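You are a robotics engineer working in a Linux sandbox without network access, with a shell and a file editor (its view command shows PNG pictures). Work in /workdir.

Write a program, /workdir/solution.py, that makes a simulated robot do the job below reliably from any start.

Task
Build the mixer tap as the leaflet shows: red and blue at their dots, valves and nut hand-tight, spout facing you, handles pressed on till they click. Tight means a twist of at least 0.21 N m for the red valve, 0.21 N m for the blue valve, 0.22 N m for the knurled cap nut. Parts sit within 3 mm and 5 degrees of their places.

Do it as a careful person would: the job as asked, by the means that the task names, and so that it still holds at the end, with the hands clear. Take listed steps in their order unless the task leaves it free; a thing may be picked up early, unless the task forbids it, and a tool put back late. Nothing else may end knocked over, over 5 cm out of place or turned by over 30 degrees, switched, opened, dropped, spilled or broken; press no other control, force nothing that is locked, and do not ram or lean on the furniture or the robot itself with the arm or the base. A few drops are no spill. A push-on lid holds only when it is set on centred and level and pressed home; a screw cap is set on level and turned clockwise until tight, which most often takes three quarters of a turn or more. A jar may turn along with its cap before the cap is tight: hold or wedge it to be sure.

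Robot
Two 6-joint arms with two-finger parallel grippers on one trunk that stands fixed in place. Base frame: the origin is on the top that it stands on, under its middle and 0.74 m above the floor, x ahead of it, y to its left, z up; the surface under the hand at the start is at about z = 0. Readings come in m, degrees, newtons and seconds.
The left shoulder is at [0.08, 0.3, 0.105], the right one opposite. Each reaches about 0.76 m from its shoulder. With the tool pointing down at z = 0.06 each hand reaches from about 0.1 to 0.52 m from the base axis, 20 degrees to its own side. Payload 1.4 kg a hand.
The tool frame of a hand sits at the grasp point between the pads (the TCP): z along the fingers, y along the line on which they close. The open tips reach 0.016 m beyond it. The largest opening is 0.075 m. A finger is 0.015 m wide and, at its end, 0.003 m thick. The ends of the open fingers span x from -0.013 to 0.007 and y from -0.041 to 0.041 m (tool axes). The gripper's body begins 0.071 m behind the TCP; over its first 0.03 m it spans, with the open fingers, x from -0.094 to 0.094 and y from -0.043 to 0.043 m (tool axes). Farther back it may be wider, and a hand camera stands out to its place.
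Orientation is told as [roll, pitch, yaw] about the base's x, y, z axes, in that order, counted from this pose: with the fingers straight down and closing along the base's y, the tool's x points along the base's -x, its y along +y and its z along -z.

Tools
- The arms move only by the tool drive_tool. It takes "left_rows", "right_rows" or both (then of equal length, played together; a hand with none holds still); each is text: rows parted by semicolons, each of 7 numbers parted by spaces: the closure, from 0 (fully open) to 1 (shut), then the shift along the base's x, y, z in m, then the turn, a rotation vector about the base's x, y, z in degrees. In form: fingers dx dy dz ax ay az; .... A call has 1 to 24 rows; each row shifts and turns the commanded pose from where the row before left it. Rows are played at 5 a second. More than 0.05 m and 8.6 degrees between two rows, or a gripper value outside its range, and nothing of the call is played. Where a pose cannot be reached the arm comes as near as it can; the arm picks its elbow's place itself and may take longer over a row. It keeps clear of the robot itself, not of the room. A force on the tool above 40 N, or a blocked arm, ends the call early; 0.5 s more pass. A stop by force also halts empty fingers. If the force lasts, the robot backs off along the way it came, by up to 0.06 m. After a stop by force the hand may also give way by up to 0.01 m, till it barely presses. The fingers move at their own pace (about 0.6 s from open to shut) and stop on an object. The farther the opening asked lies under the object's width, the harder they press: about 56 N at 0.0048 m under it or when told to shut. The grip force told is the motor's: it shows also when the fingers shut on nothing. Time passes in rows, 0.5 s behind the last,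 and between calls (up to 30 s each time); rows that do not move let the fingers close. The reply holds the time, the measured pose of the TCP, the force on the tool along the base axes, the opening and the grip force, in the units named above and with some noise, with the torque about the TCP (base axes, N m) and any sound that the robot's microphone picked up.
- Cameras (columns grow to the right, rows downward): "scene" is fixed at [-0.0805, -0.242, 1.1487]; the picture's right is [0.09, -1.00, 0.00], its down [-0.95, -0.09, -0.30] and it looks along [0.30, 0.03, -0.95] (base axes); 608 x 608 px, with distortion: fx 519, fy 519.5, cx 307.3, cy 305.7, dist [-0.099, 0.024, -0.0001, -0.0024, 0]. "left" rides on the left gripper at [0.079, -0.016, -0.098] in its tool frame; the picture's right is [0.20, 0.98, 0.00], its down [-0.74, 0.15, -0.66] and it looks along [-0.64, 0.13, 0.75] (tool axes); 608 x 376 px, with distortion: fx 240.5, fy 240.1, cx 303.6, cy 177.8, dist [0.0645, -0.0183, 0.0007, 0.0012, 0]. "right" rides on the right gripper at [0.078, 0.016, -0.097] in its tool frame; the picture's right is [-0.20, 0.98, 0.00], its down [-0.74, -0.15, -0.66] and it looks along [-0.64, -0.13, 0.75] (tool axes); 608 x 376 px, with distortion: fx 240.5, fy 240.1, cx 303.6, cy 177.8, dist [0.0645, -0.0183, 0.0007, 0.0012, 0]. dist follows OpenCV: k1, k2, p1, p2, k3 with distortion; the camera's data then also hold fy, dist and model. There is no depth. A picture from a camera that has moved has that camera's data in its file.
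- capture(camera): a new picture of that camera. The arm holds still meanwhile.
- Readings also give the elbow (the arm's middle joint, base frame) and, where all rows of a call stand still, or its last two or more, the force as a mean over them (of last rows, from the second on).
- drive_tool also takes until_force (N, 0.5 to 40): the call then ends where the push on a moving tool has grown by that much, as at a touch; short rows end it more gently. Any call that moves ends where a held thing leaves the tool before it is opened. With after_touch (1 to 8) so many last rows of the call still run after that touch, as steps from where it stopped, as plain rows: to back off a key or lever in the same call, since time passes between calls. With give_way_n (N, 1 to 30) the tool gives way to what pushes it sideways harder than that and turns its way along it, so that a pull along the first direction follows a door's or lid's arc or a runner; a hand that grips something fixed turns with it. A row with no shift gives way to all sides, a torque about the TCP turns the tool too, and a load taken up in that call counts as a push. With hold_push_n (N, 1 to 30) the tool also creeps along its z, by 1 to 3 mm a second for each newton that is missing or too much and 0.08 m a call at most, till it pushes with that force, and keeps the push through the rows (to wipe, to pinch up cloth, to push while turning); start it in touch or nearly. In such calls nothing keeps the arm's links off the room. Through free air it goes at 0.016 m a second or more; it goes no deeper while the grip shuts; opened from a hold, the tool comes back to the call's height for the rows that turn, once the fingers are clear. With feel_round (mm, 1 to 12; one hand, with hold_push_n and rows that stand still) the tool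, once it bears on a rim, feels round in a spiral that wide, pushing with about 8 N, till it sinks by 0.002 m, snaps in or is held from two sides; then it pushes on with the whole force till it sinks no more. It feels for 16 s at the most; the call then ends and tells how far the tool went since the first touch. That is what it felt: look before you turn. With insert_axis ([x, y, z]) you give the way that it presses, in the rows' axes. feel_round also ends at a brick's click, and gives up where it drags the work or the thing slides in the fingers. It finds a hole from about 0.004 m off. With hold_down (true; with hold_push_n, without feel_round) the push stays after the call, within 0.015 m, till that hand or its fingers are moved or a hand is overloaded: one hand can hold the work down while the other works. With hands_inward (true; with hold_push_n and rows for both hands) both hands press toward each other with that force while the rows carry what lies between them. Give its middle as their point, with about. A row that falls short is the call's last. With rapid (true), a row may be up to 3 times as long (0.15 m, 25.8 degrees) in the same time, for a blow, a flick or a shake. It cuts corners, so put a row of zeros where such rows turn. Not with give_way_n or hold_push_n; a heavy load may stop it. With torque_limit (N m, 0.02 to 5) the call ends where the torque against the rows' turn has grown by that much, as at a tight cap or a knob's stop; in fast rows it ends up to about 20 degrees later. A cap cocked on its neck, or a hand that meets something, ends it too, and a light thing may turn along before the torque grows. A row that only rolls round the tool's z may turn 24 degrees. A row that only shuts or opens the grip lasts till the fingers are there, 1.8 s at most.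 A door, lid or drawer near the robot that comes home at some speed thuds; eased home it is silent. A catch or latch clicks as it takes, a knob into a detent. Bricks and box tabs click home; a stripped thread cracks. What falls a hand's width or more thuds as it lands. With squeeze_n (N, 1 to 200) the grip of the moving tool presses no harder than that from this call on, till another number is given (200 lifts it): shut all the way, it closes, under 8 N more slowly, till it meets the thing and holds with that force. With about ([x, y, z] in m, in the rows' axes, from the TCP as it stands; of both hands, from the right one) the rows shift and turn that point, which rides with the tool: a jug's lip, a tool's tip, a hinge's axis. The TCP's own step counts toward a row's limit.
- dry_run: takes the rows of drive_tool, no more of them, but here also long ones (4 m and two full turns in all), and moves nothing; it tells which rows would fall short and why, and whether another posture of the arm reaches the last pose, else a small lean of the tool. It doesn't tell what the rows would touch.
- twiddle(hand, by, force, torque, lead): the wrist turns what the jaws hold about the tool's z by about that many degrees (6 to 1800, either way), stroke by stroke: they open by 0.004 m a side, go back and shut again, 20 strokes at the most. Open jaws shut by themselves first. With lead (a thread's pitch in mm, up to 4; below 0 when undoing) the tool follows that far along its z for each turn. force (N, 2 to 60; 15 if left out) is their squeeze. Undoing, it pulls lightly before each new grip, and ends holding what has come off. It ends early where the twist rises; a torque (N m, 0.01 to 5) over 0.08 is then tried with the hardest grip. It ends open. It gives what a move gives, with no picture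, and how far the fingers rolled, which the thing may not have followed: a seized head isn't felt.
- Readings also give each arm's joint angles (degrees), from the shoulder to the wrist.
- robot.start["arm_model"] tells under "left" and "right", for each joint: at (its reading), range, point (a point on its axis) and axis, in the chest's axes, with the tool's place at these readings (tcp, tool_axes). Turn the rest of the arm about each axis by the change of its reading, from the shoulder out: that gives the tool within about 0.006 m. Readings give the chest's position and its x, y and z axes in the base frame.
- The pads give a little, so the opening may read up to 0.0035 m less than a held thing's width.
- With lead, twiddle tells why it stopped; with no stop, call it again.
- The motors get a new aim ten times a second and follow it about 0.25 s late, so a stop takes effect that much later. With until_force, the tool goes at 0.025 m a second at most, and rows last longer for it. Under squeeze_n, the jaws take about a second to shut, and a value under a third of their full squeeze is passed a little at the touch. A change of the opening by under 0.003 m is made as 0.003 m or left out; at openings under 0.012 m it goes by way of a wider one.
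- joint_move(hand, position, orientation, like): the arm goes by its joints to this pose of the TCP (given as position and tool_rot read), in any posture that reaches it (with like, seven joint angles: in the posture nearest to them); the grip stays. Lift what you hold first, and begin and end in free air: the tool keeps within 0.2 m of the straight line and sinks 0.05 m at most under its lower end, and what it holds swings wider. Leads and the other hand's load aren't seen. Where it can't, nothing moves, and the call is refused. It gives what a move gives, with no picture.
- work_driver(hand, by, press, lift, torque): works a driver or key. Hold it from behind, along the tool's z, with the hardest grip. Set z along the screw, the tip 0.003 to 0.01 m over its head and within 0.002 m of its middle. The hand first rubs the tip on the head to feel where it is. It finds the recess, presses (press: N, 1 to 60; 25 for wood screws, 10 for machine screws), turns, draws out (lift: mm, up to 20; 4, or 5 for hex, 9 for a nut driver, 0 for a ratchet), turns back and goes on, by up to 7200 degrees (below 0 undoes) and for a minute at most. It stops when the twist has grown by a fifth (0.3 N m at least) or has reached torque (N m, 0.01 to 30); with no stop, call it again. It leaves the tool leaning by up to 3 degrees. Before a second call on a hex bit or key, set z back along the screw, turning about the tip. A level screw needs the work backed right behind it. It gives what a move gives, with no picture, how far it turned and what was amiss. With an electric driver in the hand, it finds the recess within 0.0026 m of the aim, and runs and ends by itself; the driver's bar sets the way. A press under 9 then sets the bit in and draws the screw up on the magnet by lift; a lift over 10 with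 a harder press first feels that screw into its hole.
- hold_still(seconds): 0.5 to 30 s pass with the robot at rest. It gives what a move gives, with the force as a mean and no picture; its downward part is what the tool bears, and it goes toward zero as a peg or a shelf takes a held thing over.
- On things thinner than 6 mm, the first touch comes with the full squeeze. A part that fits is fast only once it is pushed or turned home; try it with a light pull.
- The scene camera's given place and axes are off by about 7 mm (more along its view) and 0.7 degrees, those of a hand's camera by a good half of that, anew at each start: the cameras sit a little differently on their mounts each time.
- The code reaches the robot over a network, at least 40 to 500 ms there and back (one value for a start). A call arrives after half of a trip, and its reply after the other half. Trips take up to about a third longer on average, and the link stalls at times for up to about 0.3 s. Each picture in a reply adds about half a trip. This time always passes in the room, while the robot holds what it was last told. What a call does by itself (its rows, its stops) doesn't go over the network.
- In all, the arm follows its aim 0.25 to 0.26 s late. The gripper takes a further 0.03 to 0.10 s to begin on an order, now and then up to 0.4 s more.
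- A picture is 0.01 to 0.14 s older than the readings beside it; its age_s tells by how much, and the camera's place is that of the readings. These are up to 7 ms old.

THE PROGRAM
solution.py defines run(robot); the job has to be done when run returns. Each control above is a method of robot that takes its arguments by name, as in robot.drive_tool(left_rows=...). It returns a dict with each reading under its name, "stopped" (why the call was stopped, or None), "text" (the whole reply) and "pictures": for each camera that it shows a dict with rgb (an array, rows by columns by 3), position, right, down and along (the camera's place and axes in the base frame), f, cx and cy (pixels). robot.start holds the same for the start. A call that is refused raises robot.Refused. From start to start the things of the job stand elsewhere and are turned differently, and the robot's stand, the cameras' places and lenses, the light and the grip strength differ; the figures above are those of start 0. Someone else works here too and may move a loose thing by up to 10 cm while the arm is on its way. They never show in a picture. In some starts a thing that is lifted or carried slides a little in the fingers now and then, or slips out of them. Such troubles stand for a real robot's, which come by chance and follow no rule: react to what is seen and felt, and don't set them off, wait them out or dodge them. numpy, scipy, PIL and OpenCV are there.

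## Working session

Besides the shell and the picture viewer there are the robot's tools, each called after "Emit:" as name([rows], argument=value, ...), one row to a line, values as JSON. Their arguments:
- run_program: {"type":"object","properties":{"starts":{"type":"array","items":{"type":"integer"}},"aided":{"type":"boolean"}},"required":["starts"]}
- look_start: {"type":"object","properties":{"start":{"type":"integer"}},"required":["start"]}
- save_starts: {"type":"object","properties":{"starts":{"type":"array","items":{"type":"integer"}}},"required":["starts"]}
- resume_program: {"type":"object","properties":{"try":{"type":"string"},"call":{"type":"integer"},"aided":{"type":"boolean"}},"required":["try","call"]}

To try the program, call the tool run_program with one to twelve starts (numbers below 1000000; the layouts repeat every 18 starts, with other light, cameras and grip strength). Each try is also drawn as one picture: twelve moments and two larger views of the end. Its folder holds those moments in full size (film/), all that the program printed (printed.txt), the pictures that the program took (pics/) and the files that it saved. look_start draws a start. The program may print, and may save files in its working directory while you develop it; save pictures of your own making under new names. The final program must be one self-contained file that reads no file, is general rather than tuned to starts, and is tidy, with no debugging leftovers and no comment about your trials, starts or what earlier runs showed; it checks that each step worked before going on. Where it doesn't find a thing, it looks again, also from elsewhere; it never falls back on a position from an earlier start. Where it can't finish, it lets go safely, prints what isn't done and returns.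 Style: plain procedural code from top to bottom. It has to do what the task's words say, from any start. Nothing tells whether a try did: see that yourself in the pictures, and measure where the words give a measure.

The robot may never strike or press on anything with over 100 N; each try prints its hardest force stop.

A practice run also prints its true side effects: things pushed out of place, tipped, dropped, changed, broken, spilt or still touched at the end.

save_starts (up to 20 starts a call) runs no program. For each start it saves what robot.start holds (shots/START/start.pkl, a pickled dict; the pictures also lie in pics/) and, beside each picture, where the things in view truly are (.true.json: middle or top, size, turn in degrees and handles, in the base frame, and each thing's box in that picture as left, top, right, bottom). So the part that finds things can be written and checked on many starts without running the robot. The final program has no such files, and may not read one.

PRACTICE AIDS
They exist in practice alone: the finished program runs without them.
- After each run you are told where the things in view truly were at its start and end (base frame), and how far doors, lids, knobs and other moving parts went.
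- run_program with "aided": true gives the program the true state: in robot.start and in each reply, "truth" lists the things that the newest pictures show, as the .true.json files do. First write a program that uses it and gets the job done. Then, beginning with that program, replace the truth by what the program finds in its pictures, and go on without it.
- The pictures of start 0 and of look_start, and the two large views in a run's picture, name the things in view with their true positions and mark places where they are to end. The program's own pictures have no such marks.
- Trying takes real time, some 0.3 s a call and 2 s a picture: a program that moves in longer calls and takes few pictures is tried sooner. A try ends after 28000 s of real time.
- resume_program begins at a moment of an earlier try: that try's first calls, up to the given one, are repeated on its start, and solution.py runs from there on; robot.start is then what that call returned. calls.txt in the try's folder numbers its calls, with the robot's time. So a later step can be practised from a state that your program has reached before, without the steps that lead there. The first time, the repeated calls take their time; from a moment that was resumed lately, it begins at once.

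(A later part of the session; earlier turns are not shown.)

```bash
cd /workdir && cat src/c_see.py src/d_shapes.py
```

```text
# ---------------------------------------------------------------- pictures

def make_view(picture, q, opening):
    rgb = np.ascontiguousarray(picture["rgb"], np.uint8)
    lens = np.array([[picture["f"], 0, picture["cx"]], [0, picture["fy"], picture["cy"]], [0, 0, 1]])
    view = Record(rgb=rgb, lens=lens, dist=np.array(picture["dist"], float), q=q, opening=opening,
                  image=cv2.GaussianBlur((rgb / np.float32(255)) ** 0.75 * 255, (0, 0), 0.5), edges=None)
    pose_view(view)
    return view


def pose_view(view):
    view.tool = true_tool(view.q)
    view.eye = view.tool @ true_mount(S.errors)
    view.free = finger_mask(view)


def pixels(view, local):
    """Where points, given in the camera's frame, show in the picture; far outside if behind it."""
    depth = np.maximum(local[..., 2], 1.0)
    x, y = local[..., 0] / depth, local[..., 1] / depth
    r2 = np.minimum(x * x + y * y, 3.0)
    k1, k2, p1, p2 = view.dist[:4]
    gain = 1 + k1 * r2 + k2 * r2 * r2
    u = x * gain + 2 * p1 * x * y + p2 * (r2 + 2 * x * x)
    v = y * gain + p1 * (r2 + 2 * y * y) + 2 * p2 * x * y
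    return np.stack([u, v], -1) * np.diag(view.lens)[:2] + view.lens[:2, 2]


def project(view, points):
    return pixels(view, carry(inverse(view.eye), points))


def rays(view, uv):
    flat = cv2.undistortPoints(np.asarray(uv, float).reshape(-1, 1, 2), view.lens, view.dist).reshape(-1, 2)
    return unit(np.c_[flat, np.ones(len(flat))] @ view.eye[:3, :3].T)


def on_level(view, uv, height):
    ray = rays(view, uv)
    return origin(view.eye) + ray * ((height - view.eye[2, 3]) / np.minimum(ray[:, 2:], -1e-3))


def sample(image, uv, how=cv2.INTER_LINEAR):
    flat = np.asarray(uv, np.float32).reshape(-1, 2)
    padded = np.resize(flat, (len(flat) // 1024 + 1, 1024, 2))
    values = cv2.remap(image, padded, None, how).reshape((-1,) + image.shape[2:])
    return values[:len(flat)].reshape(uv.shape[:-1] + image.shape[2:])


def is_free(view, uv):
    return sample(view.free, uv, cv2.INTER_NEAREST) > 0


def finger_points(opening, side, points):
    return np.array(points, float) * [1, side, 1] + [0, side * opening / 2, 0]


def finger_mask(view):
    """Marks the part of the picture that the gripper leaves free."""
    free = np.zeros(view.rgb.shape[:2], np.uint8)
    free[3:262, 3:-3] = 1
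    camera = inverse(view.eye) @ view.tool
    for side in (1, -1):
        back = finger_points(view.opening, side, FINGER_BACK)
        pad = finger_points(view.opening, side, FINGER_PAD)
        outline = pixels(view, carry(camera, np.r_[back[::-1], pad])).round().astype(np.int32)
        cv2.fillPoly(free, [outline], 0)
        cv2.polylines(free, [outline], True, 0, 5)
    return free


# ---------------------------------------------------------------- outlines of things

def rim(radius, height, centre=(0, 0), start=0, end=360):
    count = int(np.clip(radius * (end - start) / 130, 4 + (end - start) / 40, 48))
    angle = np.radians(start + (np.arange(count) + 0.5) * (end - start) / count)
    cos, sin = np.cos(angle), np.sin(angle)
    return np.c_[centre[0] + radius * cos, centre[1] + radius * sin, height + 0 * cos, -sin, cos, 0 * cos]


def line(*corners, step=4.0):
    pieces = []
    for a, b in zip(np.array(corners[:-1], float), np.array(corners[1:], float)):
        count = max(int(length(b - a) / step), 1)
        share = (np.arange(count)[:, None] + 0.5) / count
        pieces.append(np.c_[a + share * (b - a), np.tile(unit(b - a), (count, 1))])
    return np.concatenate(pieces)


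def bar(a, b, radius, bore=0.0):
    return [*a, *b, radius, bore]


def rod(radius, low, high, centre=(0, 0), bore=0.0):
    return bar((*centre, low), (*centre, high), radius, bore)


def shape(edges, rods=(), solids=(), creases=True):
    """Sharp edges, cylinders whose sides show, and cylinders that only hide what is behind them.

    Without creases, an edge shows only where it stands against the background.
    """
    sides = [np.c_[piece, np.full(len(piece), way * r[6])] for r in rods for way in (1, -1)
             for piece in [line(r[:3], r[3:6], step=2.5)]]
    return Record(edges=np.concatenate(edges), sides=np.concatenate(sides + [np.zeros((0, 7))]),
                  solids=np.array(list(rods) + list(solids), float).reshape(-1, 8), creases=creases)


def moved_solids(solids, pose):
    return np.c_[carry(pose, solids[:, :3]), carry(pose, solids[:, 3:6]), solids[:, 6:]]


def hidden(points, eye, solids, skin=0.3):
    """Which points lie behind one of the cylinders, as seen from the eye."""
    axis = unit(solids[:, 3:6] - solids[:, :3])
    height = length(solids[:, 3:6] - solids[:, :3])
    start = points[:, None] - solids[:, :3]
    way = (eye - points)[:, None]
    start_z, way_z = (start * axis).sum(2), (way * axis).sum(2) + 1e-9
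    a = (way * way).sum(2) - way_z**2 + 1e-9
    b = (start * way).sum(2) - start_z * way_z
    c = (start * start).sum(2) - start_z**2
    square = b * b - a * (c - (solids[:, 6] - skin) ** 2)
    root = np.sqrt(np.maximum(square, 0))
    low, high = (skin - start_z) / way_z, (height - skin - start_z) / way_z
    enter = np.maximum(np.maximum((-b - root) / a, np.minimum(low, high)), 0)
    leave = np.minimum(np.minimum((-b + root) / a, np.maximum(low, high)), 1)
    widest = np.maximum((a * enter + 2 * b) * enter, (a * leave + 2 * b) * leave) + c
    return ((square > 0) & (leave > enter) & (widest >= (solids[:, 7] + skin) ** 2 * (solids[:, 7] > 0))).any(1)


def outline(form, eye):
    """The points and directions of a shape's edges that face an eye given in the shape's frame."""
    middle, axis, radius = form.sides[:, :3], form.sides[:, 3:6], form.sides[:, 6:]
    toward = eye - middle
    toward -= axis * (toward * axis).sum(1, keepdims=True)
    near = np.minimum(abs(radius) / length(toward)[:, None], 0.99)
    side = abs(radius) * near * unit(toward) + radius * np.sqrt(1 - near**2) * np.cross(axis, unit(toward))
    points, ways = np.r_[form.edges[:, :3], middle + side], np.r_[form.edges[:, 3:], axis]
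    shown = ~hidden(points, eye, form.solids)
    if not form.creases:
        shown &= ~hidden(points, 2 * points - eye, form.solids)
    return points[shown], ways[shown]


def seen_outline(view, form, pose, screens):
    """The same in the world, without what the fingers or the screening cylinders hide."""
    points, ways = outline(form, origin(inverse(pose) @ view.eye))
    points, ways = carry(pose, points), ways @ pose[:3, :3].T
    shown = is_free(view, project(view, points))
    if screens is not None and len(screens):
        shown[shown] = ~hidden(points[shown], origin(view.eye), screens)
    return points[shown], ways[shown]


def normals(view, points, ways):
    uv = project(view, points)
    along = unit(project(view, points + 0.1 * ways) - uv)
    return uv, along[..., ::-1] * [1, -1]


def edge_map(view):
    """Strength and doubled direction of the picture's edges, sharp and blurred."""
    if view.edges is None:
        gx, gy = (cv2.Sobel(view.image, cv2.CV_32F, *d, scale=1 / 8) for d in ((1, 0), (0, 1)))
        xx, yy, xy = (gx * gx).sum(2), (gy * gy).sum(2), (gx * gy).sum(2)
        field = np.dstack([xx - yy, 2 * xy]) / (xx + yy + 90)[..., None] * view.free[..., None]
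        view.edges = field.astype(np.float32)
    return view.edges


def edge_scores(view, points, ways):
    """How well outlines (the last axis but one runs along each) lie on edges, from -1 to 1."""
    uv, n = normals(view, points, ways)
    field = sample(edge_map(view), uv)
    return (field[..., 0] * (n[..., 0] ** 2 - n[..., 1] ** 2) + field[..., 1] * 2 * n[..., 0] * n[..., 1]).mean(-1)


def best_pose(view, form, poses, screens=None):
    """The best of some poses that lie near one another, and its score."""
    middle = poses[len(poses) // 2]
    points, ways = seen_outline(view, form, middle, screens)
    if len(points) < 8:
        return middle, 0.0
    stride = len(points) // 150 + 1
    moves = poses @ inverse(middle)
    scores = edge_scores(view, carry(moves, points[::stride]), ways[::stride] @ np.swapaxes(moves[:, :3, :3], 1, 2))
    return poses[scores.argmax()], scores.max()


def nearest_edges(view, uv, normal, reach):
    """The distance along each normal to the picture's edge, and that edge's weight."""
    steps = np.arange(-reach - 0.5, reach + 0.51, 0.25)
    profile = sample(view.image, uv[:, None] + steps[:, None] * normal[:, None], cv2.INTER_CUBIC)
    slope, steps = length(profile[:, 4:] - profile[:, :-4]), steps[2:-2]
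    best = (slope * np.exp(-0.5 * (steps / reach) ** 2)).argmax(1)
    strength = slope[np.arange(len(best)), best]
    found = (best > 0) & (best < len(steps) - 1) & (strength > 7)
    return steps[best], found * np.minimum(strength / 22, 1)


def fit(views, form, pose, spread, pivot=None, screens=None, prior=None, reaches=(4, 3, 2.5, 2, 1.5, 1.5)):
    """Moves a pose until the shape's outline lies on the edges in the pictures.

    spread tells how far it may turn about and shift along the pivot's axes from the prior pose.
    """
    prior = pose if prior is None else prior
    pivot = shift(origin(prior)) if pivot is None else pivot
    x = numbers(inverse(pivot) @ pose @ inverse(prior) @ pivot)
    stiffness = np.diag(1 / np.array(spread, float) ** 2)
    for reach in reaches:
        information, pull, matched, count = np.zeros((6, 6)), -stiffness @ x, 0.0, 0
        nudges = pivot @ motion(x + 0.01 * np.eye(6)) @ inverse(pivot @ motion(x))
        for view in views:
            points, ways = seen_outline(view, form, pose, screens)
            if len(points) < 4:
                continue
            uv, normal = normals(view, points, ways)
            gap, weight = nearest_edges(view, uv, normal, reach)
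            slopes = ((project(view, carry(nudges, points)) - uv) * normal).sum(2) / 0.01
            matched += np.sum(weight * (abs(gap) < 0.8))
            count += len(points)
            weight = weight / (1 + (3 * gap / reach) ** 2) / 0.6
            information += (slopes * weight) @ slopes.T
            pull += slopes @ (weight * gap)
        x = x + np.linalg.solve(information + stiffness, pull)
        pose = pivot @ motion(x) @ inverse(pivot) @ prior
    return Record(pose=pose, x=x, information=information, match=matched / max(count, 1), count=count)


# ---------------------------------------------------------------- the things of the job

PLATE_TOP, SOCKET_TOP, BOSS_TOP, POST_TOP, STUD_TOP = 62.2, 81.4, 85.0, 117.0, 130.0
SOCKETS = {"red": (0.0, 76.0), "blue": (0.0, -76.0)}
DOTS = np.array([[-11, 38.1, PLATE_TOP], [-11, -38.1, PLATE_TOP]])
TAP = shape(
    [rim(r, z, at) for at in SOCKETS.values() for r, z in ((16, SOCKET_TOP), (9.3, BOSS_TOP))]
    + [rim(6.8, PLATE_TOP, dot) for dot in DOTS] + [rim(10.9, POST_TOP), rim(4.9, STUD_TOP)]
    + [line((x, -79, PLATE_TOP), (x, 92, PLATE_TOP)) for x in (-27, 27)]
    + [rim(27, PLATE_TOP, (0, -79), 180, 360), line((-13, 106, PLATE_TOP), (13, 106, PLATE_TOP)),
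       rim(14, PLATE_TOP, (13, 92), 0, 90), rim(14, PLATE_TOP, (-13, 92), 90, 180)],
    [rod(16, 65, SOCKET_TOP, at) for at in SOCKETS.values()] + [rod(10.9, 65, POST_TOP), rod(4.9, POST_TOP, STUD_TOP)],
    [rod(10.8, 62, BOSS_TOP, at) for at in SOCKETS.values()])
TAP_SOLIDS = np.r_[TAP.solids, [rod(27, 40, PLATE_TOP, (0, y)) for y in np.linspace(-79, 79, 7)],
                   [bar((x, -120, z), (x, 120, z), r) for x, z, r in ((0, 25, 30), (-36, 38, 9), (36, 38, 9))],
                   [bar((-45, y, z), (45, y, z), 10) for y in (-111, 111) for z in (10, 24, 37)]]
ROOM = [block((0, 0), (45, 120), 46), block((0, 0), (12, 140), 4), block((0, 0), (27, 106), PLATE_TOP, 14),
        pillar((0, 0), 11, POST_TOP), pillar((0, 0), 5, STUD_TOP),
        *[pillar(at, 16, BOSS_TOP) for at in SOCKETS.values()],
        block((0, -850), (2000, 500), 900),
        block((0, 830), (2000, 500), 55), block((0, 900), (2000, 500), 120)]


def flat_ring(outer, inner, height):
    return shape([rim(r, z) for z in (height, 0) for r in (outer, inner)], solids=[rod(outer, 0, height, bore=inner)],
                 creases=False)


def kind(name, form, height, grips=(), squeeze=40.0, paint=(), supports=(0, 10), colour=None, symmetry=0):
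    """A kind of thing. A grip is a level on its axis, its width there and how far the tips may reach past it."""
    return Record(name=name, form=form, height=height, grips=grips, squeeze=squeeze, supports=supports,
                  paint=[(shade, points[:, :3]) for shade, points in paint], colour=colour, symmetry=symmetry,
                  middle=np.array([0, 0, height / 2]), bulk=form.solids)


SPOKES = [bar((9 * x, 9 * y, 20.3), (25 * x, 25 * y, 20.3), 2.7) for x, y in ((1, 0), (0, 1), (-1, 0), (0, -1))]
TUBE_PATH = [(18, 19), (40, 26), (80, 60), (105, 62), (117, 50), (117, 30)]
TUBE = [bar((a[0], 0, a[1]), (b[0], 0, b[1]), 7.5) for a, b in zip(TUBE_PATH, TUBE_PATH[1:])]
VALVE = shape([rim(8.4, 0), rim(14.9, 16.1), rim(14.9, 33.7), rim(7, 37.7), rim(3.6, 62)],
              [rod(8.4, 0, 16.1), rod(15.1, 16.1, 33.7), rod(7, 33.7, 37.7), rod(3.7, 37.7, 62)])
HANDLE = shape([rim(8.4, 27.9), rim(10.9, 0)], [rod(10.9, 0, 17)] + SPOKES, [rod(10.9, 16, 25), rod(8.4, 24, 27.9)])
KINDS = {k.name: k for k in [
    kind("washer", flat_ring(16.8, 12.5, 4.2), 5, [(2.5, 34, 3.5), (2.5, 34, 2)], 5, [("black", rim(14, 5))], (0, 10, 18)),
    kind("small ring", flat_ring(11.15, 4.3, 4), 4, [(2, 22.3, 3), (2, 22.3, 1.5)], 25, [("white", rim(8, 4))], (0, 10, 18)),
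    kind("large ring", flat_ring(19.15, 11.3, 4), 4, [(2, 38.3, 3), (2, 38.3, 1.5)], 25, [("white", rim(15, 4))], (0, 10, 18)),
    kind("shroud", shape([rim(20.6, 46), rim(7.5, 46), rim(22.6, 0)], [rod(22.5, 0, 44)], [rod(20.6, 40, 46)]),
         46, [(30, 45, 9)], 40, [("plain", rim(14, 46))]),
    kind("nut", shape([rim(15.5, 19.3), rim(17.7, 0)], [rod(17.7, 0, 16)], [rod(15, 15, 19.3), rod(6, 18, 22)]),
         22, [(9, 36, 5.5)], 40, [("plain", np.r_[rim(4, 21.5), rim(11, 20.5)])]),
    kind("spout", shape([rim(18, 49.5), rim(11.3, 49.5), rim(18, 0)], [rod(18, 0, 49.5)] + TUBE),
         49.5, [(34, 36, 12)], 200, [("plain", rim(14.5, 49.5))], (0, 8), symmetry=1),
    *[kind(colour + " valve", VALVE, 62, [(25, 30.5, 6), (8, 17, 5), (50, 7.5, 4)], 40,
           [(colour, rim(10, 25)), ("brass", line((0, 0, 46), (0, 0, 60), step=2))], colour=colour) for colour in SOCKETS],
    *[kind(colour + " handle", HANDLE, 28, [(19, 22, 5)], 40, [(colour, rim(5, 28))], colour=colour, symmetry=4)
      for colour in SOCKETS]]}

PEGS = [(x, y, r) for x, r in ((-100, 15), (-33, 13.5), (35, 9), (100, 15)) for y in (-32, 32)]
TRAY = kind("tray", shape([line((-135, -62.5, 10), (135, -62.5, 10), (135, 62.5, 10), (-135, 62.5, 10),
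                                (-135, -62.5, 10), step=8)], solids=[rod(r, 10, 21.5, (x, y)) for x, y, r in PEGS]), 10)
REST = kind("rest", shape([line((-100, -35, 8), (100, -35, 8), (100, 35, 8), (-100, 35, 8), (-100, -35, 8), step=8)],
                          solids=[rod(11, 8, 30, (-55, 0)), rod(9, 8, 46, (55, 0))]), 8)
SLABS = {"tray": (135, 62.5), "rest": (100, 35)}


def thing(sort, pose):
    return Record(kind=sort, pose=pose, fitted=False)


def leaflet_blocks(foot, half_width):
    """The leaflet, which leans back from its foot, as a flight of steps."""
    return [block(carry(foot, [300, 0, 0]), (312 - 0.57 * low, half_width), low + 30, 0, azimuth(foot[:3, 0]))
            for low in range(0, 280, 30)]


def blocks_of(item):
    """A thing as obstacles."""
    blocks = []
    for solid in moved_solids(item.kind.bulk, item.pose):
        a, b, radius = solid[:3], solid[3:6], solid[6]
        level = length(unit(b - a)[:2])
        half = length((b - a)[:2]) / 2 + radius * np.sqrt(max(1 - level**2, 0))
        blocks.append(block((a + b) / 2, (half, radius), max(a[2], b[2]) + radius * level,
                            min(half, radius) * (level < 0.7), azimuth(b - a)))
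    if item.kind.name in SLABS:
        blocks.append(block(origin(item.pose), SLABS[item.kind.name], item.kind.height, 0, azimuth(item.pose[:3, 0])))
    return blocks


def balls_of(sort):
    """Balls along the rims of a thing's cylinders."""
    balls = []
    for solid in sort.bulk:
        a, b, radius = solid[:3], solid[3:6], solid[6]
        across = np.linalg.svd((b - a)[None])[2][1:]
        size = min(radius, length(b - a) / 2, 5)
        circle = rim(radius - size, 0)[::2, :2] @ across if radius > 8 else np.zeros((1, 3))
        for middle in (a + size * unit(b - a), b - size * unit(b - a)):
            balls.append(np.c_[middle + circle, np.full(len(circle), size if radius > 8 else radius)])
    return np.concatenate(balls)


def moving_balls():
    balls = hand_balls(S.opening)
    if S.held:
        load = balls_of(S.held.kind)
        balls = np.r_[balls, np.c_[carry(S.hold, load[:, :3]), load[:, 3]]]
    return balls


def obstacles(without=None):
    base = origin(arm_foot(S.errors)) - origin(ARM_FOOT)
    blocks = [block((0, 0), (2000, 2000), S.unknown), pillar(base, 55, 900), pillar(origin(arm_foot(S.errors)), 55, 90)]
    return blocks + ROOM + S.leaflet + [b for item in S.things if item not in (without, S.held) for b in blocks_of(item)]


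def screens(without=None):
    """The cylinders that may hide something from the camera."""
    return np.concatenate([TAP_SOLIDS] + [moved_solids(item.kind.form.solids, item.pose)
                                          for item in S.things if item is not without])
```

```bash
cd /workdir && cat src/e_calib.py src/f_find.py
```

```text
# ---------------------------------------------------------------- finding the tap, and the arm's errors

def colour_mask(view, colour):
    r, g, b = np.moveaxis(cv2.GaussianBlur(view.rgb, (0, 0), 0.8).astype(np.float32), 2, 0)
    if colour == "red":
        return (r > 2.0 * g + 8) & (r > 1.9 * b + 8) & (g < 1.6 * b + 15) & (view.free > 0)
    return (b > 1.7 * r + 10) & (b > 1.3 * g + 5) & (view.free > 0)


def blobs(mask, least=12):
    """The middle and the area in pixels of each patch of a mask."""
    _, _, stats, middles = cv2.connectedComponentsWithStats(mask.astype(np.uint8))
    keep = np.flatnonzero(stats[1:, 4] >= least) + 1
    return middles[keep], stats[keep, 4]


def patch_radius(view, uv, area, point):
    """The radius of a level disc at the point that would fill this many pixels."""
    corners = project(view, point + np.eye(3)) - project(view, point)
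    return np.sqrt(area / np.pi / max(abs(np.linalg.det(corners[:2, :2])), 1e-6))


def tap_poses(view, red_ray, blue_ray):
    """Poses of the tap, a little tilted in all ways, that put its dots on these rays."""
    tilts = motion(np.c_[grid(np.arange(-8, 8.1, 1), np.arange(-8, 8.1, 1)), np.zeros((289, 4))])
    red, blue = (ray / -(tilts[:, :3, 2] @ ray)[:, None] for ray in (red_ray, blue_ray))
    scale = length(DOTS[0] - DOTS[1]) / length(red - blue)[:, None]
    poses = tilts @ spin(2, azimuth(np.einsum("nji,nj->ni", tilts[:, :3, :3], red - blue)) - 90)
    poses[:, :3, 3] = origin(view.eye) + red * scale - carry(poses, DOTS[0])
    return poses


def find_tap(view):
    """Fits the tap where a red and a blue dot show at the right distance from each other."""
    dots = {}
    for colour in ("red", "blue"):
        dots[colour] = []
        for uv, area in zip(*blobs(colour_mask(view, colour))):
            point = on_level(view, uv, PLATE_TOP)[0]
            if 4 < patch_radius(view, uv, area, point) < 10:
                dots[colour].append((point, rays(view, uv)[0]))
    best = None
    for (red, red_ray), (blue, blue_ray) in itertools.product(dots["red"], dots["blue"]):
        if 55 < length(red - blue) < 105:
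            pose, _ = best_pose(view, TAP, tap_poses(view, red_ray, blue_ray))
            found = fit([view], TAP, pose, [3, 3, 3, 5, 5, 5])
            note("tap", found.match, found.count, numbers(found.pose))  #D
            if found.match > 0.5 and found.count > 120 and (best is None or found.match > best.match):
                best = found
    return best


def camera_slopes(q, errors):
    """The camera's poses, and how the world seems to move in them as each error grows."""
    eye = true_tool(q, errors) @ true_mount(errors)
    others = [true_tool(q, e) @ true_mount(e) for e in errors + 1e-3 * np.diag(ERROR_SPREAD)]
    return eye, np.stack([numbers(other @ inverse(eye)) for other in others], axis=-1) / 1e-3


def add_sighting(view, found):
    """Keeps where the camera stood by the tap's outline, and how surely."""
    to_pivot = shift(origin(found.pose) - found.x[3:])
    lever = np.stack([numbers(inverse(to_pivot) @ motion(x) @ to_pivot) for x in 1e-3 * np.eye(6)], 1) / 1e-3
    covariance = np.linalg.inv(lever.T @ found.information @ lever + 1e-3 * np.eye(6))
    covariance += np.diag([0.05, 0.05, 0.05, 0.25, 0.25, 0.25]) ** 2
    S.sightings.append((view.q, inverse(found.pose) @ view.eye, np.linalg.inv(np.linalg.cholesky(covariance))))


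def solve_errors():
    """The arm's errors that best explain all sightings of the tap; returns their covariance."""
    q, eyes, weights = (np.array(column) for column in zip(*S.sightings))
    for _ in range(5):
        eye, slopes = camera_slopes(q, S.errors)
        misses = (weights @ numbers(eyes @ inverse(eye))[..., None])[..., 0]
        trust = 1 / np.sqrt(1 + (length(misses) / max(4, 2 * np.median(length(misses)))) ** 2)
        rows = np.r_[(weights @ slopes * trust[:, None, None]).reshape(-1, 24), S.error_weights]
        wanted = np.r_[(misses * trust[:, None]).ravel(), S.error_weights @ ((S.error_prior - S.errors) / ERROR_SPREAD)]
        S.errors = S.errors + ERROR_SPREAD * np.linalg.lstsq(rows, wanted, rcond=None)[0]
    note("misses", length(misses), "\n errors", S.errors)  #D
    return np.linalg.inv(rows.T @ rows)


def measure_mount(views):
    """Finds how the camera sits on its mount from the outline of the open fingers."""
    still = Record(**vars(views[0]))
    still.image = np.median([view.image for view in views], axis=0).astype(np.float32)
    still.free, still.edges, still.eye = np.ones_like(still.free), None, np.eye(4)
    form = shape([line(*finger_points(still.opening, side, points), step=1.5)
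                  for side in (1, -1) for points in (FINGER_BACK[:5], FINGER_PAD[:5])])
    still.edges = cv2.GaussianBlur(edge_map(still), (0, 0), 1.5)
    offsets = grid(np.arange(-8, 8.1, 0.8), np.arange(-8, 8.1, 0.8), np.arange(-15, 15.1, 1.5))
    nominal = inverse(CAMERA_MOUNT)
    pose, _ = best_pose(still, form, shift(offsets) @ nominal)
    found = fit([still], form, pose, ERROR_SPREAD[18:], pivot=np.eye(4), prior=nominal)
    note("mount", found.match, found.count, -found.x)  #D
    if found.match < 0.5:
        return False
    S.error_prior[18:] = numbers(inverse(motion(found.x)))
    scaled = found.information / 4 * np.outer(ERROR_SPREAD[18:], ERROR_SPREAD[18:])
    S.error_weights[18:, 18:] = np.linalg.cholesky(scaled + np.eye(6)).T
    return True


def lookouts():
    """Joint angles, high over the table, from which the hand may take a picture."""
    azimuths, out, height, lean, bank, roll = grid(
        np.arange(-90, 91, 15), (100, 160, 220, 280, 340, 400, 460), (150, 190, 230), (-8, 3, 14, 25, 36),
        (-14, 0, 14), (-100, -50, 0, 50, 100)).T
    poses = spin(2, azimuths) @ shift(np.c_[out, 0 * out, height]) @ spin(1, -lean) @ spin(0, bank) @ spin(2, roll) @ DOWN
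    poses = shift(origin(arm_foot(S.errors))) @ poses
    q = joints_for(poses)
    keep = (joint_margin(q) > 6) & (abs(q[:, 0]) < 75) & ((bank == 0) | (np.arange(len(q)) % 7 == 0))
    return q[keep][arm_room(q[keep], hand_balls(75)[::2], obstacles()).min(1) > 25]


def in_sight(q, points):
    """Which points the camera would see past the fingers from each of these joint angles, and from how far."""
    eyes = true_tool(q) @ true_mount(S.errors)
    local = carry(inverse(eyes), points)
    free = cv2.erode(S.open_view.free, np.ones((21, 21), np.uint8), borderValue=0)
    return sample(free, pixels(S.open_view, local), cv2.INTER_NEAREST) > 0, length(local), eyes


def raise_hands():
    """Lifts both hands clear of everything; the left one then stays out of the way."""
    rows = {}
    for side, swing in (("left", 15), ("right", 0)):
        start = np.delete(S.reading[side + "_joint angles"], 2)
        begin = forward(start)
        poses = [shift(origin(begin) + [out, 0, up]) @ attitude(start[0], lean)
                 for out, up, lean in ((0, 14, 1), (2, 30, 6), (4, 50, 13), (0, 72, 20), (-15, 95, 25), (-40, 110, 27))]
        path = [start, *backward(np.array(poses))]
        path += [path[-1] + [swing * share, 0, 0, 0, 0, 0] for share in (0.33, 0.67, 1, 1)]
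        rows[side + "_rows"] = ";".join(row_texts(path, 0))
    take_reading(S.robot.drive_tool(**rows))
    if S.reading["stopped"]:
        raise Failed("the hands could not be raised")


def first_sight_of_tap():
    for out, height, lean, swing in [(*place, swing) for place in ((190, 205, 17), (270, 205, 18))
                                     for swing in (15, -8, 38)]:
        goal = backward(spin(2, swing) @ shift([out, 0, height]) @ attitude(0, lean))
        path = joint_line(S.q, goal)
        play(np.r_[path, path[-1:], path[-1:]])
        view = look()
        found = find_tap(view)
        if found:
            add_sighting(view, found)
            S.foot_guess = S.foot_guess - origin(found.pose) * [1, 1, 0]
            return view
    raise Failed("the tap was not found")


def calibrate():
    """Finds the tap and looks at it from many postures to learn where the hand truly is."""
    S.foot_guess, S.errors, S.sightings = origin(ARM_FOOT), np.zeros(24), []
    S.error_prior, S.error_weights = np.zeros(24), np.eye(24)
    S.open_view = first_sight_of_tap()
    views = [S.open_view]
    covariance = solve_errors()
    q = lookouts()
    marks = np.r_[DOTS, [[x, y, PLATE_TOP] for x in (-27, 27) for y in (-100, -40, 40, 100)],
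                  [[0, 76, BOSS_TOP], [0, -76, BOSS_TOP], [0, 0, STUD_TOP]]]
    seen, distance, eyes = in_sight(q, marks)
    clear_dots = np.array([not hidden(DOTS, origin(eye), TAP.solids, -7).any() for eye in eyes])
    steep = (eyes[:, 2, 3] - PLATE_TOP) / distance[:, :2].max(1) > 0.55
    q = q[seen[:, :2].all(1) & (seen.mean(1) > 0.75) & (distance[:, :2].max(1) < 310) & clear_dots & steep]
    slopes = camera_slopes(q, S.errors)[1] / np.array([0.1, 0.1, 0.1, 0.4, 0.4, 0.4])[:, None]
    note("calibration views", len(q))  #D
    while len(S.sightings) < 12 and len(views) < 24 and len(q):
        gain = np.linalg.slogdet(np.eye(6) + slopes @ covariance @ np.swapaxes(slopes, 1, 2))[1]
        strain = abs(q - S.q).max(1)
        best = np.argmax(gain - strain * (0.4 if len(S.sightings) < 2 else 0.012) - 99 * (strain < 15))
        goal, q, slopes = q[best], np.delete(q, best, 0), np.delete(slopes, best, 0)
        if not try_travel(goal):
            continue
        views.append(look())
        found = find_tap(views[-1])
        if found:
            add_sighting(views[-1], found)
            covariance = solve_errors()
        if len(views) == 5 and measure_mount(views):
            covariance = solve_errors()
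    if len(S.sightings) < 7 or not measure_mount(views):
        raise Failed("the hand's camera could not be calibrated")
    solve_errors()
    for view in views:
        pose_view(view)
    return views


# ---------------------------------------------------------------- finding the loose things

MAP_X, MAP_Y = np.arange(-360, 301, 2.0), np.arange(-350, 401, 2.0)
NEAR = shift(grid(*[np.arange(-4.5, 4.6, 1.5)] * 2, [0]))


def tones(rgb):
    """Redness, blueness and brightness on a log scale, counted from the table's."""
    r, g, b = np.moveaxis(np.log(rgb + np.float32(6)), -1, 0)
    return np.stack([r - g, b - g, g], axis=-1) - S.table_tone


def has_colour(rgb, colour):
    red, blue, light = np.moveaxis(tones(rgb), -1, 0)
    plain = blue - red > 0.27
    return {"plain": plain, "grey": (blue - red > 0.36) & (light < 0.3) & (light > -0.7) & (blue > 0.2),
            "white": plain & (light > 0.1), "black": light < -0.55,
            "red": (red > 0.3) & (blue > -0.05), "blue": (blue > 0.55) & (red < -0.3),
            "brass": (blue < -0.2) | (light > 0.4)}[colour]


def uncovered(view, solids):
    """The free part of a picture without what these cylinders cover."""
    free = view.free.copy()
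    circle = rim(1, 0)[:, :2]
    for solid in solids:
        across = circle @ np.linalg.svd((solid[3:6] - solid[:3])[None])[2][1:] * (solid[6] + 2)
        local = carry(inverse(view.eye), np.r_[solid[:3] + across, solid[3:6] + across])
        if local[:, 2].max() > 20:
            cv2.fillConvexPoly(free, cv2.convexHull(pixels(view, local).clip(-3000, 3000).astype(np.int32)), 0)
    return free


def table_map(views):
    """The table from above: at each place the middle one of the colours that the pictures show there."""
    places = grid(MAP_X, MAP_Y, [8])
    layers = np.full((len(views), len(places), 3), np.inf, np.float32)
    for layer, view in zip(layers, views):
        uv = project(view, places)
        seen = (sample(uncovered(view, TAP_SOLIDS), uv, cv2.INTER_NEAREST) > 0) & (length(places - origin(view.eye)) < 430)
        layer[seen] = sample(view.rgb, uv[seen])
    count = np.isfinite(layers[..., 0]).sum(0)
    layers.sort(axis=0)
    middle = np.nan_to_num(layers[np.maximum(count - 1, 0) // 2, np.arange(len(places))], posinf=0)
    return middle.reshape(len(MAP_X), len(MAP_Y), 3), (count > 0).reshape(len(MAP_X), len(MAP_Y))


def find_slab(evidence, half, yaws, border=(8, 8, 8)):
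    """The pose of the rectangle that is most marked on the map inside and least along its border."""
    reach = int(max(half) / 2) + 12
    offsets = grid(*[np.arange(-reach, reach + 1) * 2.0] * 2, [0])
    best, best_score = None, 0.0
    for yaw in yaws:
        x, y, _ = carry(spin(2, -yaw), offsets).T
        inside = (abs(x) < half[0]) & (abs(y) < half[1])
        around = (x > -half[0] - border[0]) & (x < half[0] + border[1]) & (abs(y) < half[1] + border[2]) & ~inside
        kernel = (inside / inside.sum() - around / around.sum()).reshape(2 * reach + 1, -1)
        scores = cv2.filter2D(evidence.astype(np.float32), -1, kernel, borderType=cv2.BORDER_CONSTANT)
        i, j = np.unravel_index(scores.argmax(), scores.shape)
        if scores[i, j] > best_score:
            best, best_score = shift([MAP_X[i], MAP_Y[j], 0]) @ spin(2, yaw), scores[i, j]
    note("slab", half, best_score, numbers(best))  #D
    return best if best_score > 0.4 else None


def circle_seeds(view, free, radii, height, count):
    """Where level circles of these radii and this height may lie, by the votes of the picture's edges."""
    field = edge_map(view)
    strength = length(field) * free
    rows, columns = np.nonzero(strength > 0.25)
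    angle = np.arctan2(field[rows, columns, 1], field[rows, columns, 0]) / 2
    uv = np.c_[columns, rows]
    if len(uv) == 0:
        return np.zeros((0, 3))
    points = on_level(view, uv, height)
    along = on_level(view, uv + np.c_[-np.sin(angle), np.cos(angle)], height) - points
    weights = strength[rows, columns] * np.minimum(length(along), 3) * (length(points - origin(view.eye)) < 400)
    normal = np.cross(unit(along), UP)
    votes = sum(np.histogram2d(*(points + way * r * normal)[:, :2].T, (MAP_X, MAP_Y), weights=weights)[0]
                for r in radii for way in (1, -1))
    votes = cv2.GaussianBlur(votes, (0, 0), 0.7)
    peaks = np.argwhere((votes == cv2.dilate(votes, np.ones((7, 7)))) & (votes > 0.12 * sum(radii)))
    peaks = peaks[np.argsort(-votes[tuple(peaks.T)])[:count]]
    return np.c_[MAP_X[peaks[:, 0]] + 1, MAP_Y[peaks[:, 1]] + 1, np.full(len(peaks), height)]


def colour_seeds(view, free, colour, height, smallest, largest):
    mask = has_colour(cv2.GaussianBlur(view.rgb, (0, 0), 0.8), colour) & (free > 0)
    points = [(on_level(view, uv, height)[0], uv, area) for uv, area in zip(*blobs(mask))]
    return [point for point, uv, area in points if smallest < patch_radius(view, uv, area, point) < largest]


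def paint_share(view, sort, pose):
    """How much of a thing's marked points shows the colours that it should."""
    shares = []
    for colour, points in sort.paint:
        uv = project(view, carry(pose, points))
        uv = uv[is_free(view, uv)]
        shares.append(has_colour(sample(view.rgb, uv), colour).mean() if len(uv) else 0.7)
    return np.mean(shares)


def judge(view, sort, poses, spread, hiding):
    """Fits a thing at the best of some poses and scores how well the picture bears it out."""
    pose = max((best_pose(view, sort.form, NEAR @ pose, hiding) for pose in poses), key=lambda best: best[1])[0]
    found = fit([view], sort.form, pose, spread, shift(carry(pose, sort.middle)), hiding, reaches=(3, 2, 1.5, 1.5))
    return scored(view, sort, found, hiding)


def scored(view, sort, found, hiding):
    points, ways = seen_outline(view, sort.form, found.pose, hiding)
    found.share = len(points) / max(len(outline(sort.form, origin(inverse(found.pose) @ view.eye))[0]), 1)
    found.score = 0.0
    if len(points) > 7:
        found.score = edge_scores(view, points, ways) * min(0.25 + paint_share(view, sort, found.pose), 1)
    return found


def lying(point, level, yaws):
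    """Poses of a part on its side with this level of its axis at the point."""
    return shift(point) @ spin(2, yaws) @ spin(1, 90) @ shift([0, 0, -level])


def supports(sort, point):
    """The heights at which a thing could rest at this place."""
    levels = [0.0]
    for item in S.things:
        if item.kind.name in SLABS:
            local = carry(inverse(item.pose), point)[:2]
            outside = (abs(local) - SLABS[item.kind.name]).max()
            to_peg = length(np.array(PEGS)[:, :2] - local).min() if item.kind is TRAY else np.inf
            if to_peg < 23 and not sort.name.endswith("valve"):
                return [18.0] * int(to_peg < 9)
            if outside < 6:
                levels = levels[:int(outside > -12)] + [item.kind.height]
    return levels


def guesses(view, free, sort):
    """Groups of poses, one group for each place in the picture where such a thing may be."""
    groups = []
    for support in sort.supports:
        if sort.name.endswith("valve"):
            groups += [(support, lying(point, 25, np.arange(0, 360, 12)))
                       for point in colour_seeds(view, free, sort.colour, support + 15.3, 9, 30)]
            groups += [(support, [shift(point - 25 * UP)])
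                       for point in colour_seeds(view, free, sort.colour, support + 25, 9, 30)]
        elif sort.name.endswith("handle"):
            groups += [(support, shift(point - 28 * UP) @ spin(2, np.arange(0, 90, 8)))
                       for point in colour_seeds(view, free, sort.colour, support + 28, 4, 12)]
        else:
            top = sort.form.edges[0, 2]
            radii = np.unique(length(sort.form.edges[sort.form.edges[:, 2] == top, :2]).round(1))
            groups += [(support, shift(point - top * UP) @ spin(2, np.arange(0, 360, 7 if sort.symmetry else 360)))
                       for point in circle_seeds(view, free, radii, support + top, 3)]
    return [poses for support, poses in groups for middle in [carry(poses[0], sort.middle)]
            if support in supports(sort, middle) and on_table(middle)]


def on_table(point):
    return MAP_X[0] < point[0] < MAP_X[-1] and MAP_Y[0] < point[1] < MAP_Y[-1] and (
        distances(point * [1, 1, 0], S.leaflet).min() > 0)


def agreement(views, sort, pose, hiding):
    """Fits a thing in all pictures that should show it; returns its mean pose and its mean score."""
    middle = carry(pose, sort.middle)
    views = sorted((v for v in views if is_free(v, project(v, middle))), key=lambda v: length(origin(v.eye) - middle))
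    finds = [(v, judge(v, sort, [pose], [4, 4, 8, 4, 4, 2], hiding)) for v in views[:8]]
    finds = [(found, found.share**2 * (150 / max(length(origin(v.eye) - middle), 150)) ** 2)
             for v, found in finds if found.share > 0.4]
    if not finds:
        return pose, 0.0
    scores, weights = np.array([found.score for found, _ in finds]), np.array([weight for _, weight in finds])
    pivot = shift(middle)
    moves = numbers(inverse(pivot) @ np.array([found.pose for found, _ in finds]) @ inverse(pose) @ pivot)
    move = np.average(moves, axis=0, weights=weights * np.maximum(scores, 0.01) ** 4)
    return pivot @ motion(move) @ inverse(pivot) @ pose, scores @ weights / (weights.sum() + 0.05)


def candidates(views, sort):
    """The poses at which the pictures may show a thing of this kind, with their scores, the likeliest first."""
    hiding = screens()
    finds = [judge(view, sort, poses, [3, 3, 8, 4, 4, 2], hiding)
             for view in views for poses in guesses(view, uncovered(view, hiding), sort)]
    finds = sorted((f for f in finds if f.score > 0.15 and f.share > 0.45), key=lambda f: -f.score * min(f.share, 0.8))
    poses = []
    for found in finds:
        if all(length(carry(found.pose, sort.form.solids[-1, 3:6]) - carry(p, sort.form.solids[-1, 3:6])) > 9 for p in poses):
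            poses.append(found.pose)
    return sorted((agreement(views, sort, pose, hiding) for pose in poses[:7]), key=lambda c: -c[1])


def find_furnishings(views):
    """Finds the leaflet, the tray and the spout's rest on a map of the table."""
    picture, seen = table_map(views)
    S.table_tone = S.table_tone + np.median(tones(picture[seen]), axis=0)
    leaflet = find_slab(has_colour(picture, "white") & seen, (8, 215), np.arange(-20, 21), (10, 0, 12))
    if leaflet is not None:
        S.leaflet = leaflet_blocks(leaflet, 222)
    grey = has_colour(picture, "grey") & seen
    S.things = [item for item in S.things if item.kind.name not in SLABS]
    for sort, yaws in ((TRAY, np.arange(-45, 46)), (REST, np.arange(0, 180, 2))):
        pose = find_slab(grey, SLABS[sort.name], yaws)
        if pose is not None:
            S.things.append(thing(sort, pose))
            grey &= (distances(grid(MAP_X, MAP_Y, [0]), blocks_of(S.things[-1])[-1:]) > 8).reshape(grey.shape)


def add_things(views, sort, count, least=0.3):
    """Notes up to so many things of a kind that the pictures show and that aren't known yet."""
    added = []
    for pose, score in candidates(views, sort) if count else []:
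        middle = carry(pose, sort.middle)
        known = [carry(item.pose, item.kind.middle) for item in S.things if item.kind.name not in SLABS]
        if score > least and len(added) < count and all(length(middle - other) > 22 for other in known):
            added.append(thing(sort, pose))
            S.things.append(added[-1])
            note("found", sort.name, score, numbers(pose))  #D
    return added


def survey(centre, radius, most):
    """Pictures that show each place on the table within the radius twice."""
    cells = grid(np.arange(-340, 281, 35), np.arange(-335, 331, 35), [20])
    foot = origin(arm_foot(S.errors))
    cells = cells[(length((cells - centre)[:, :2]) < radius) & (length(cells - foot) > 100) & (length(cells - foot) < 660)
                  & (cells[:, 0] > foot[0] - 30) & (distances(cells, ROOM + S.leaflet).min(1) > 0)]
    q = lookouts()
    seen, distance, eyes = in_sight(q, cells)
    seen &= (distance < 380) & ((eyes[:, 2, 3, None] - 20) / distance > 0.6)
    useful = seen.sum(1) > 0.2 * seen.sum(1).max()
    q, seen, eyes = q[useful], seen[useful], eyes[useful]
    seen &= ~np.array([hidden(cells, origin(eye), TAP_SOLIDS, -8) for eye in eyes])
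    need, chosen, views = np.full(len(cells), 2), [], []
    while len(chosen) < most and (seen @ need**2).max() > 1:
        best = np.argmax(seen @ need**2)
        chosen.append(q[best])
        need = np.maximum(need - seen[best], 0)
        seen[abs(q - q[best]).max(1) < 25] = False
    while chosen:
        if try_travel(chosen.pop(np.argmin([abs(goal - S.q).max() for goal in chosen]))):
            views.append(look())
    return views
```

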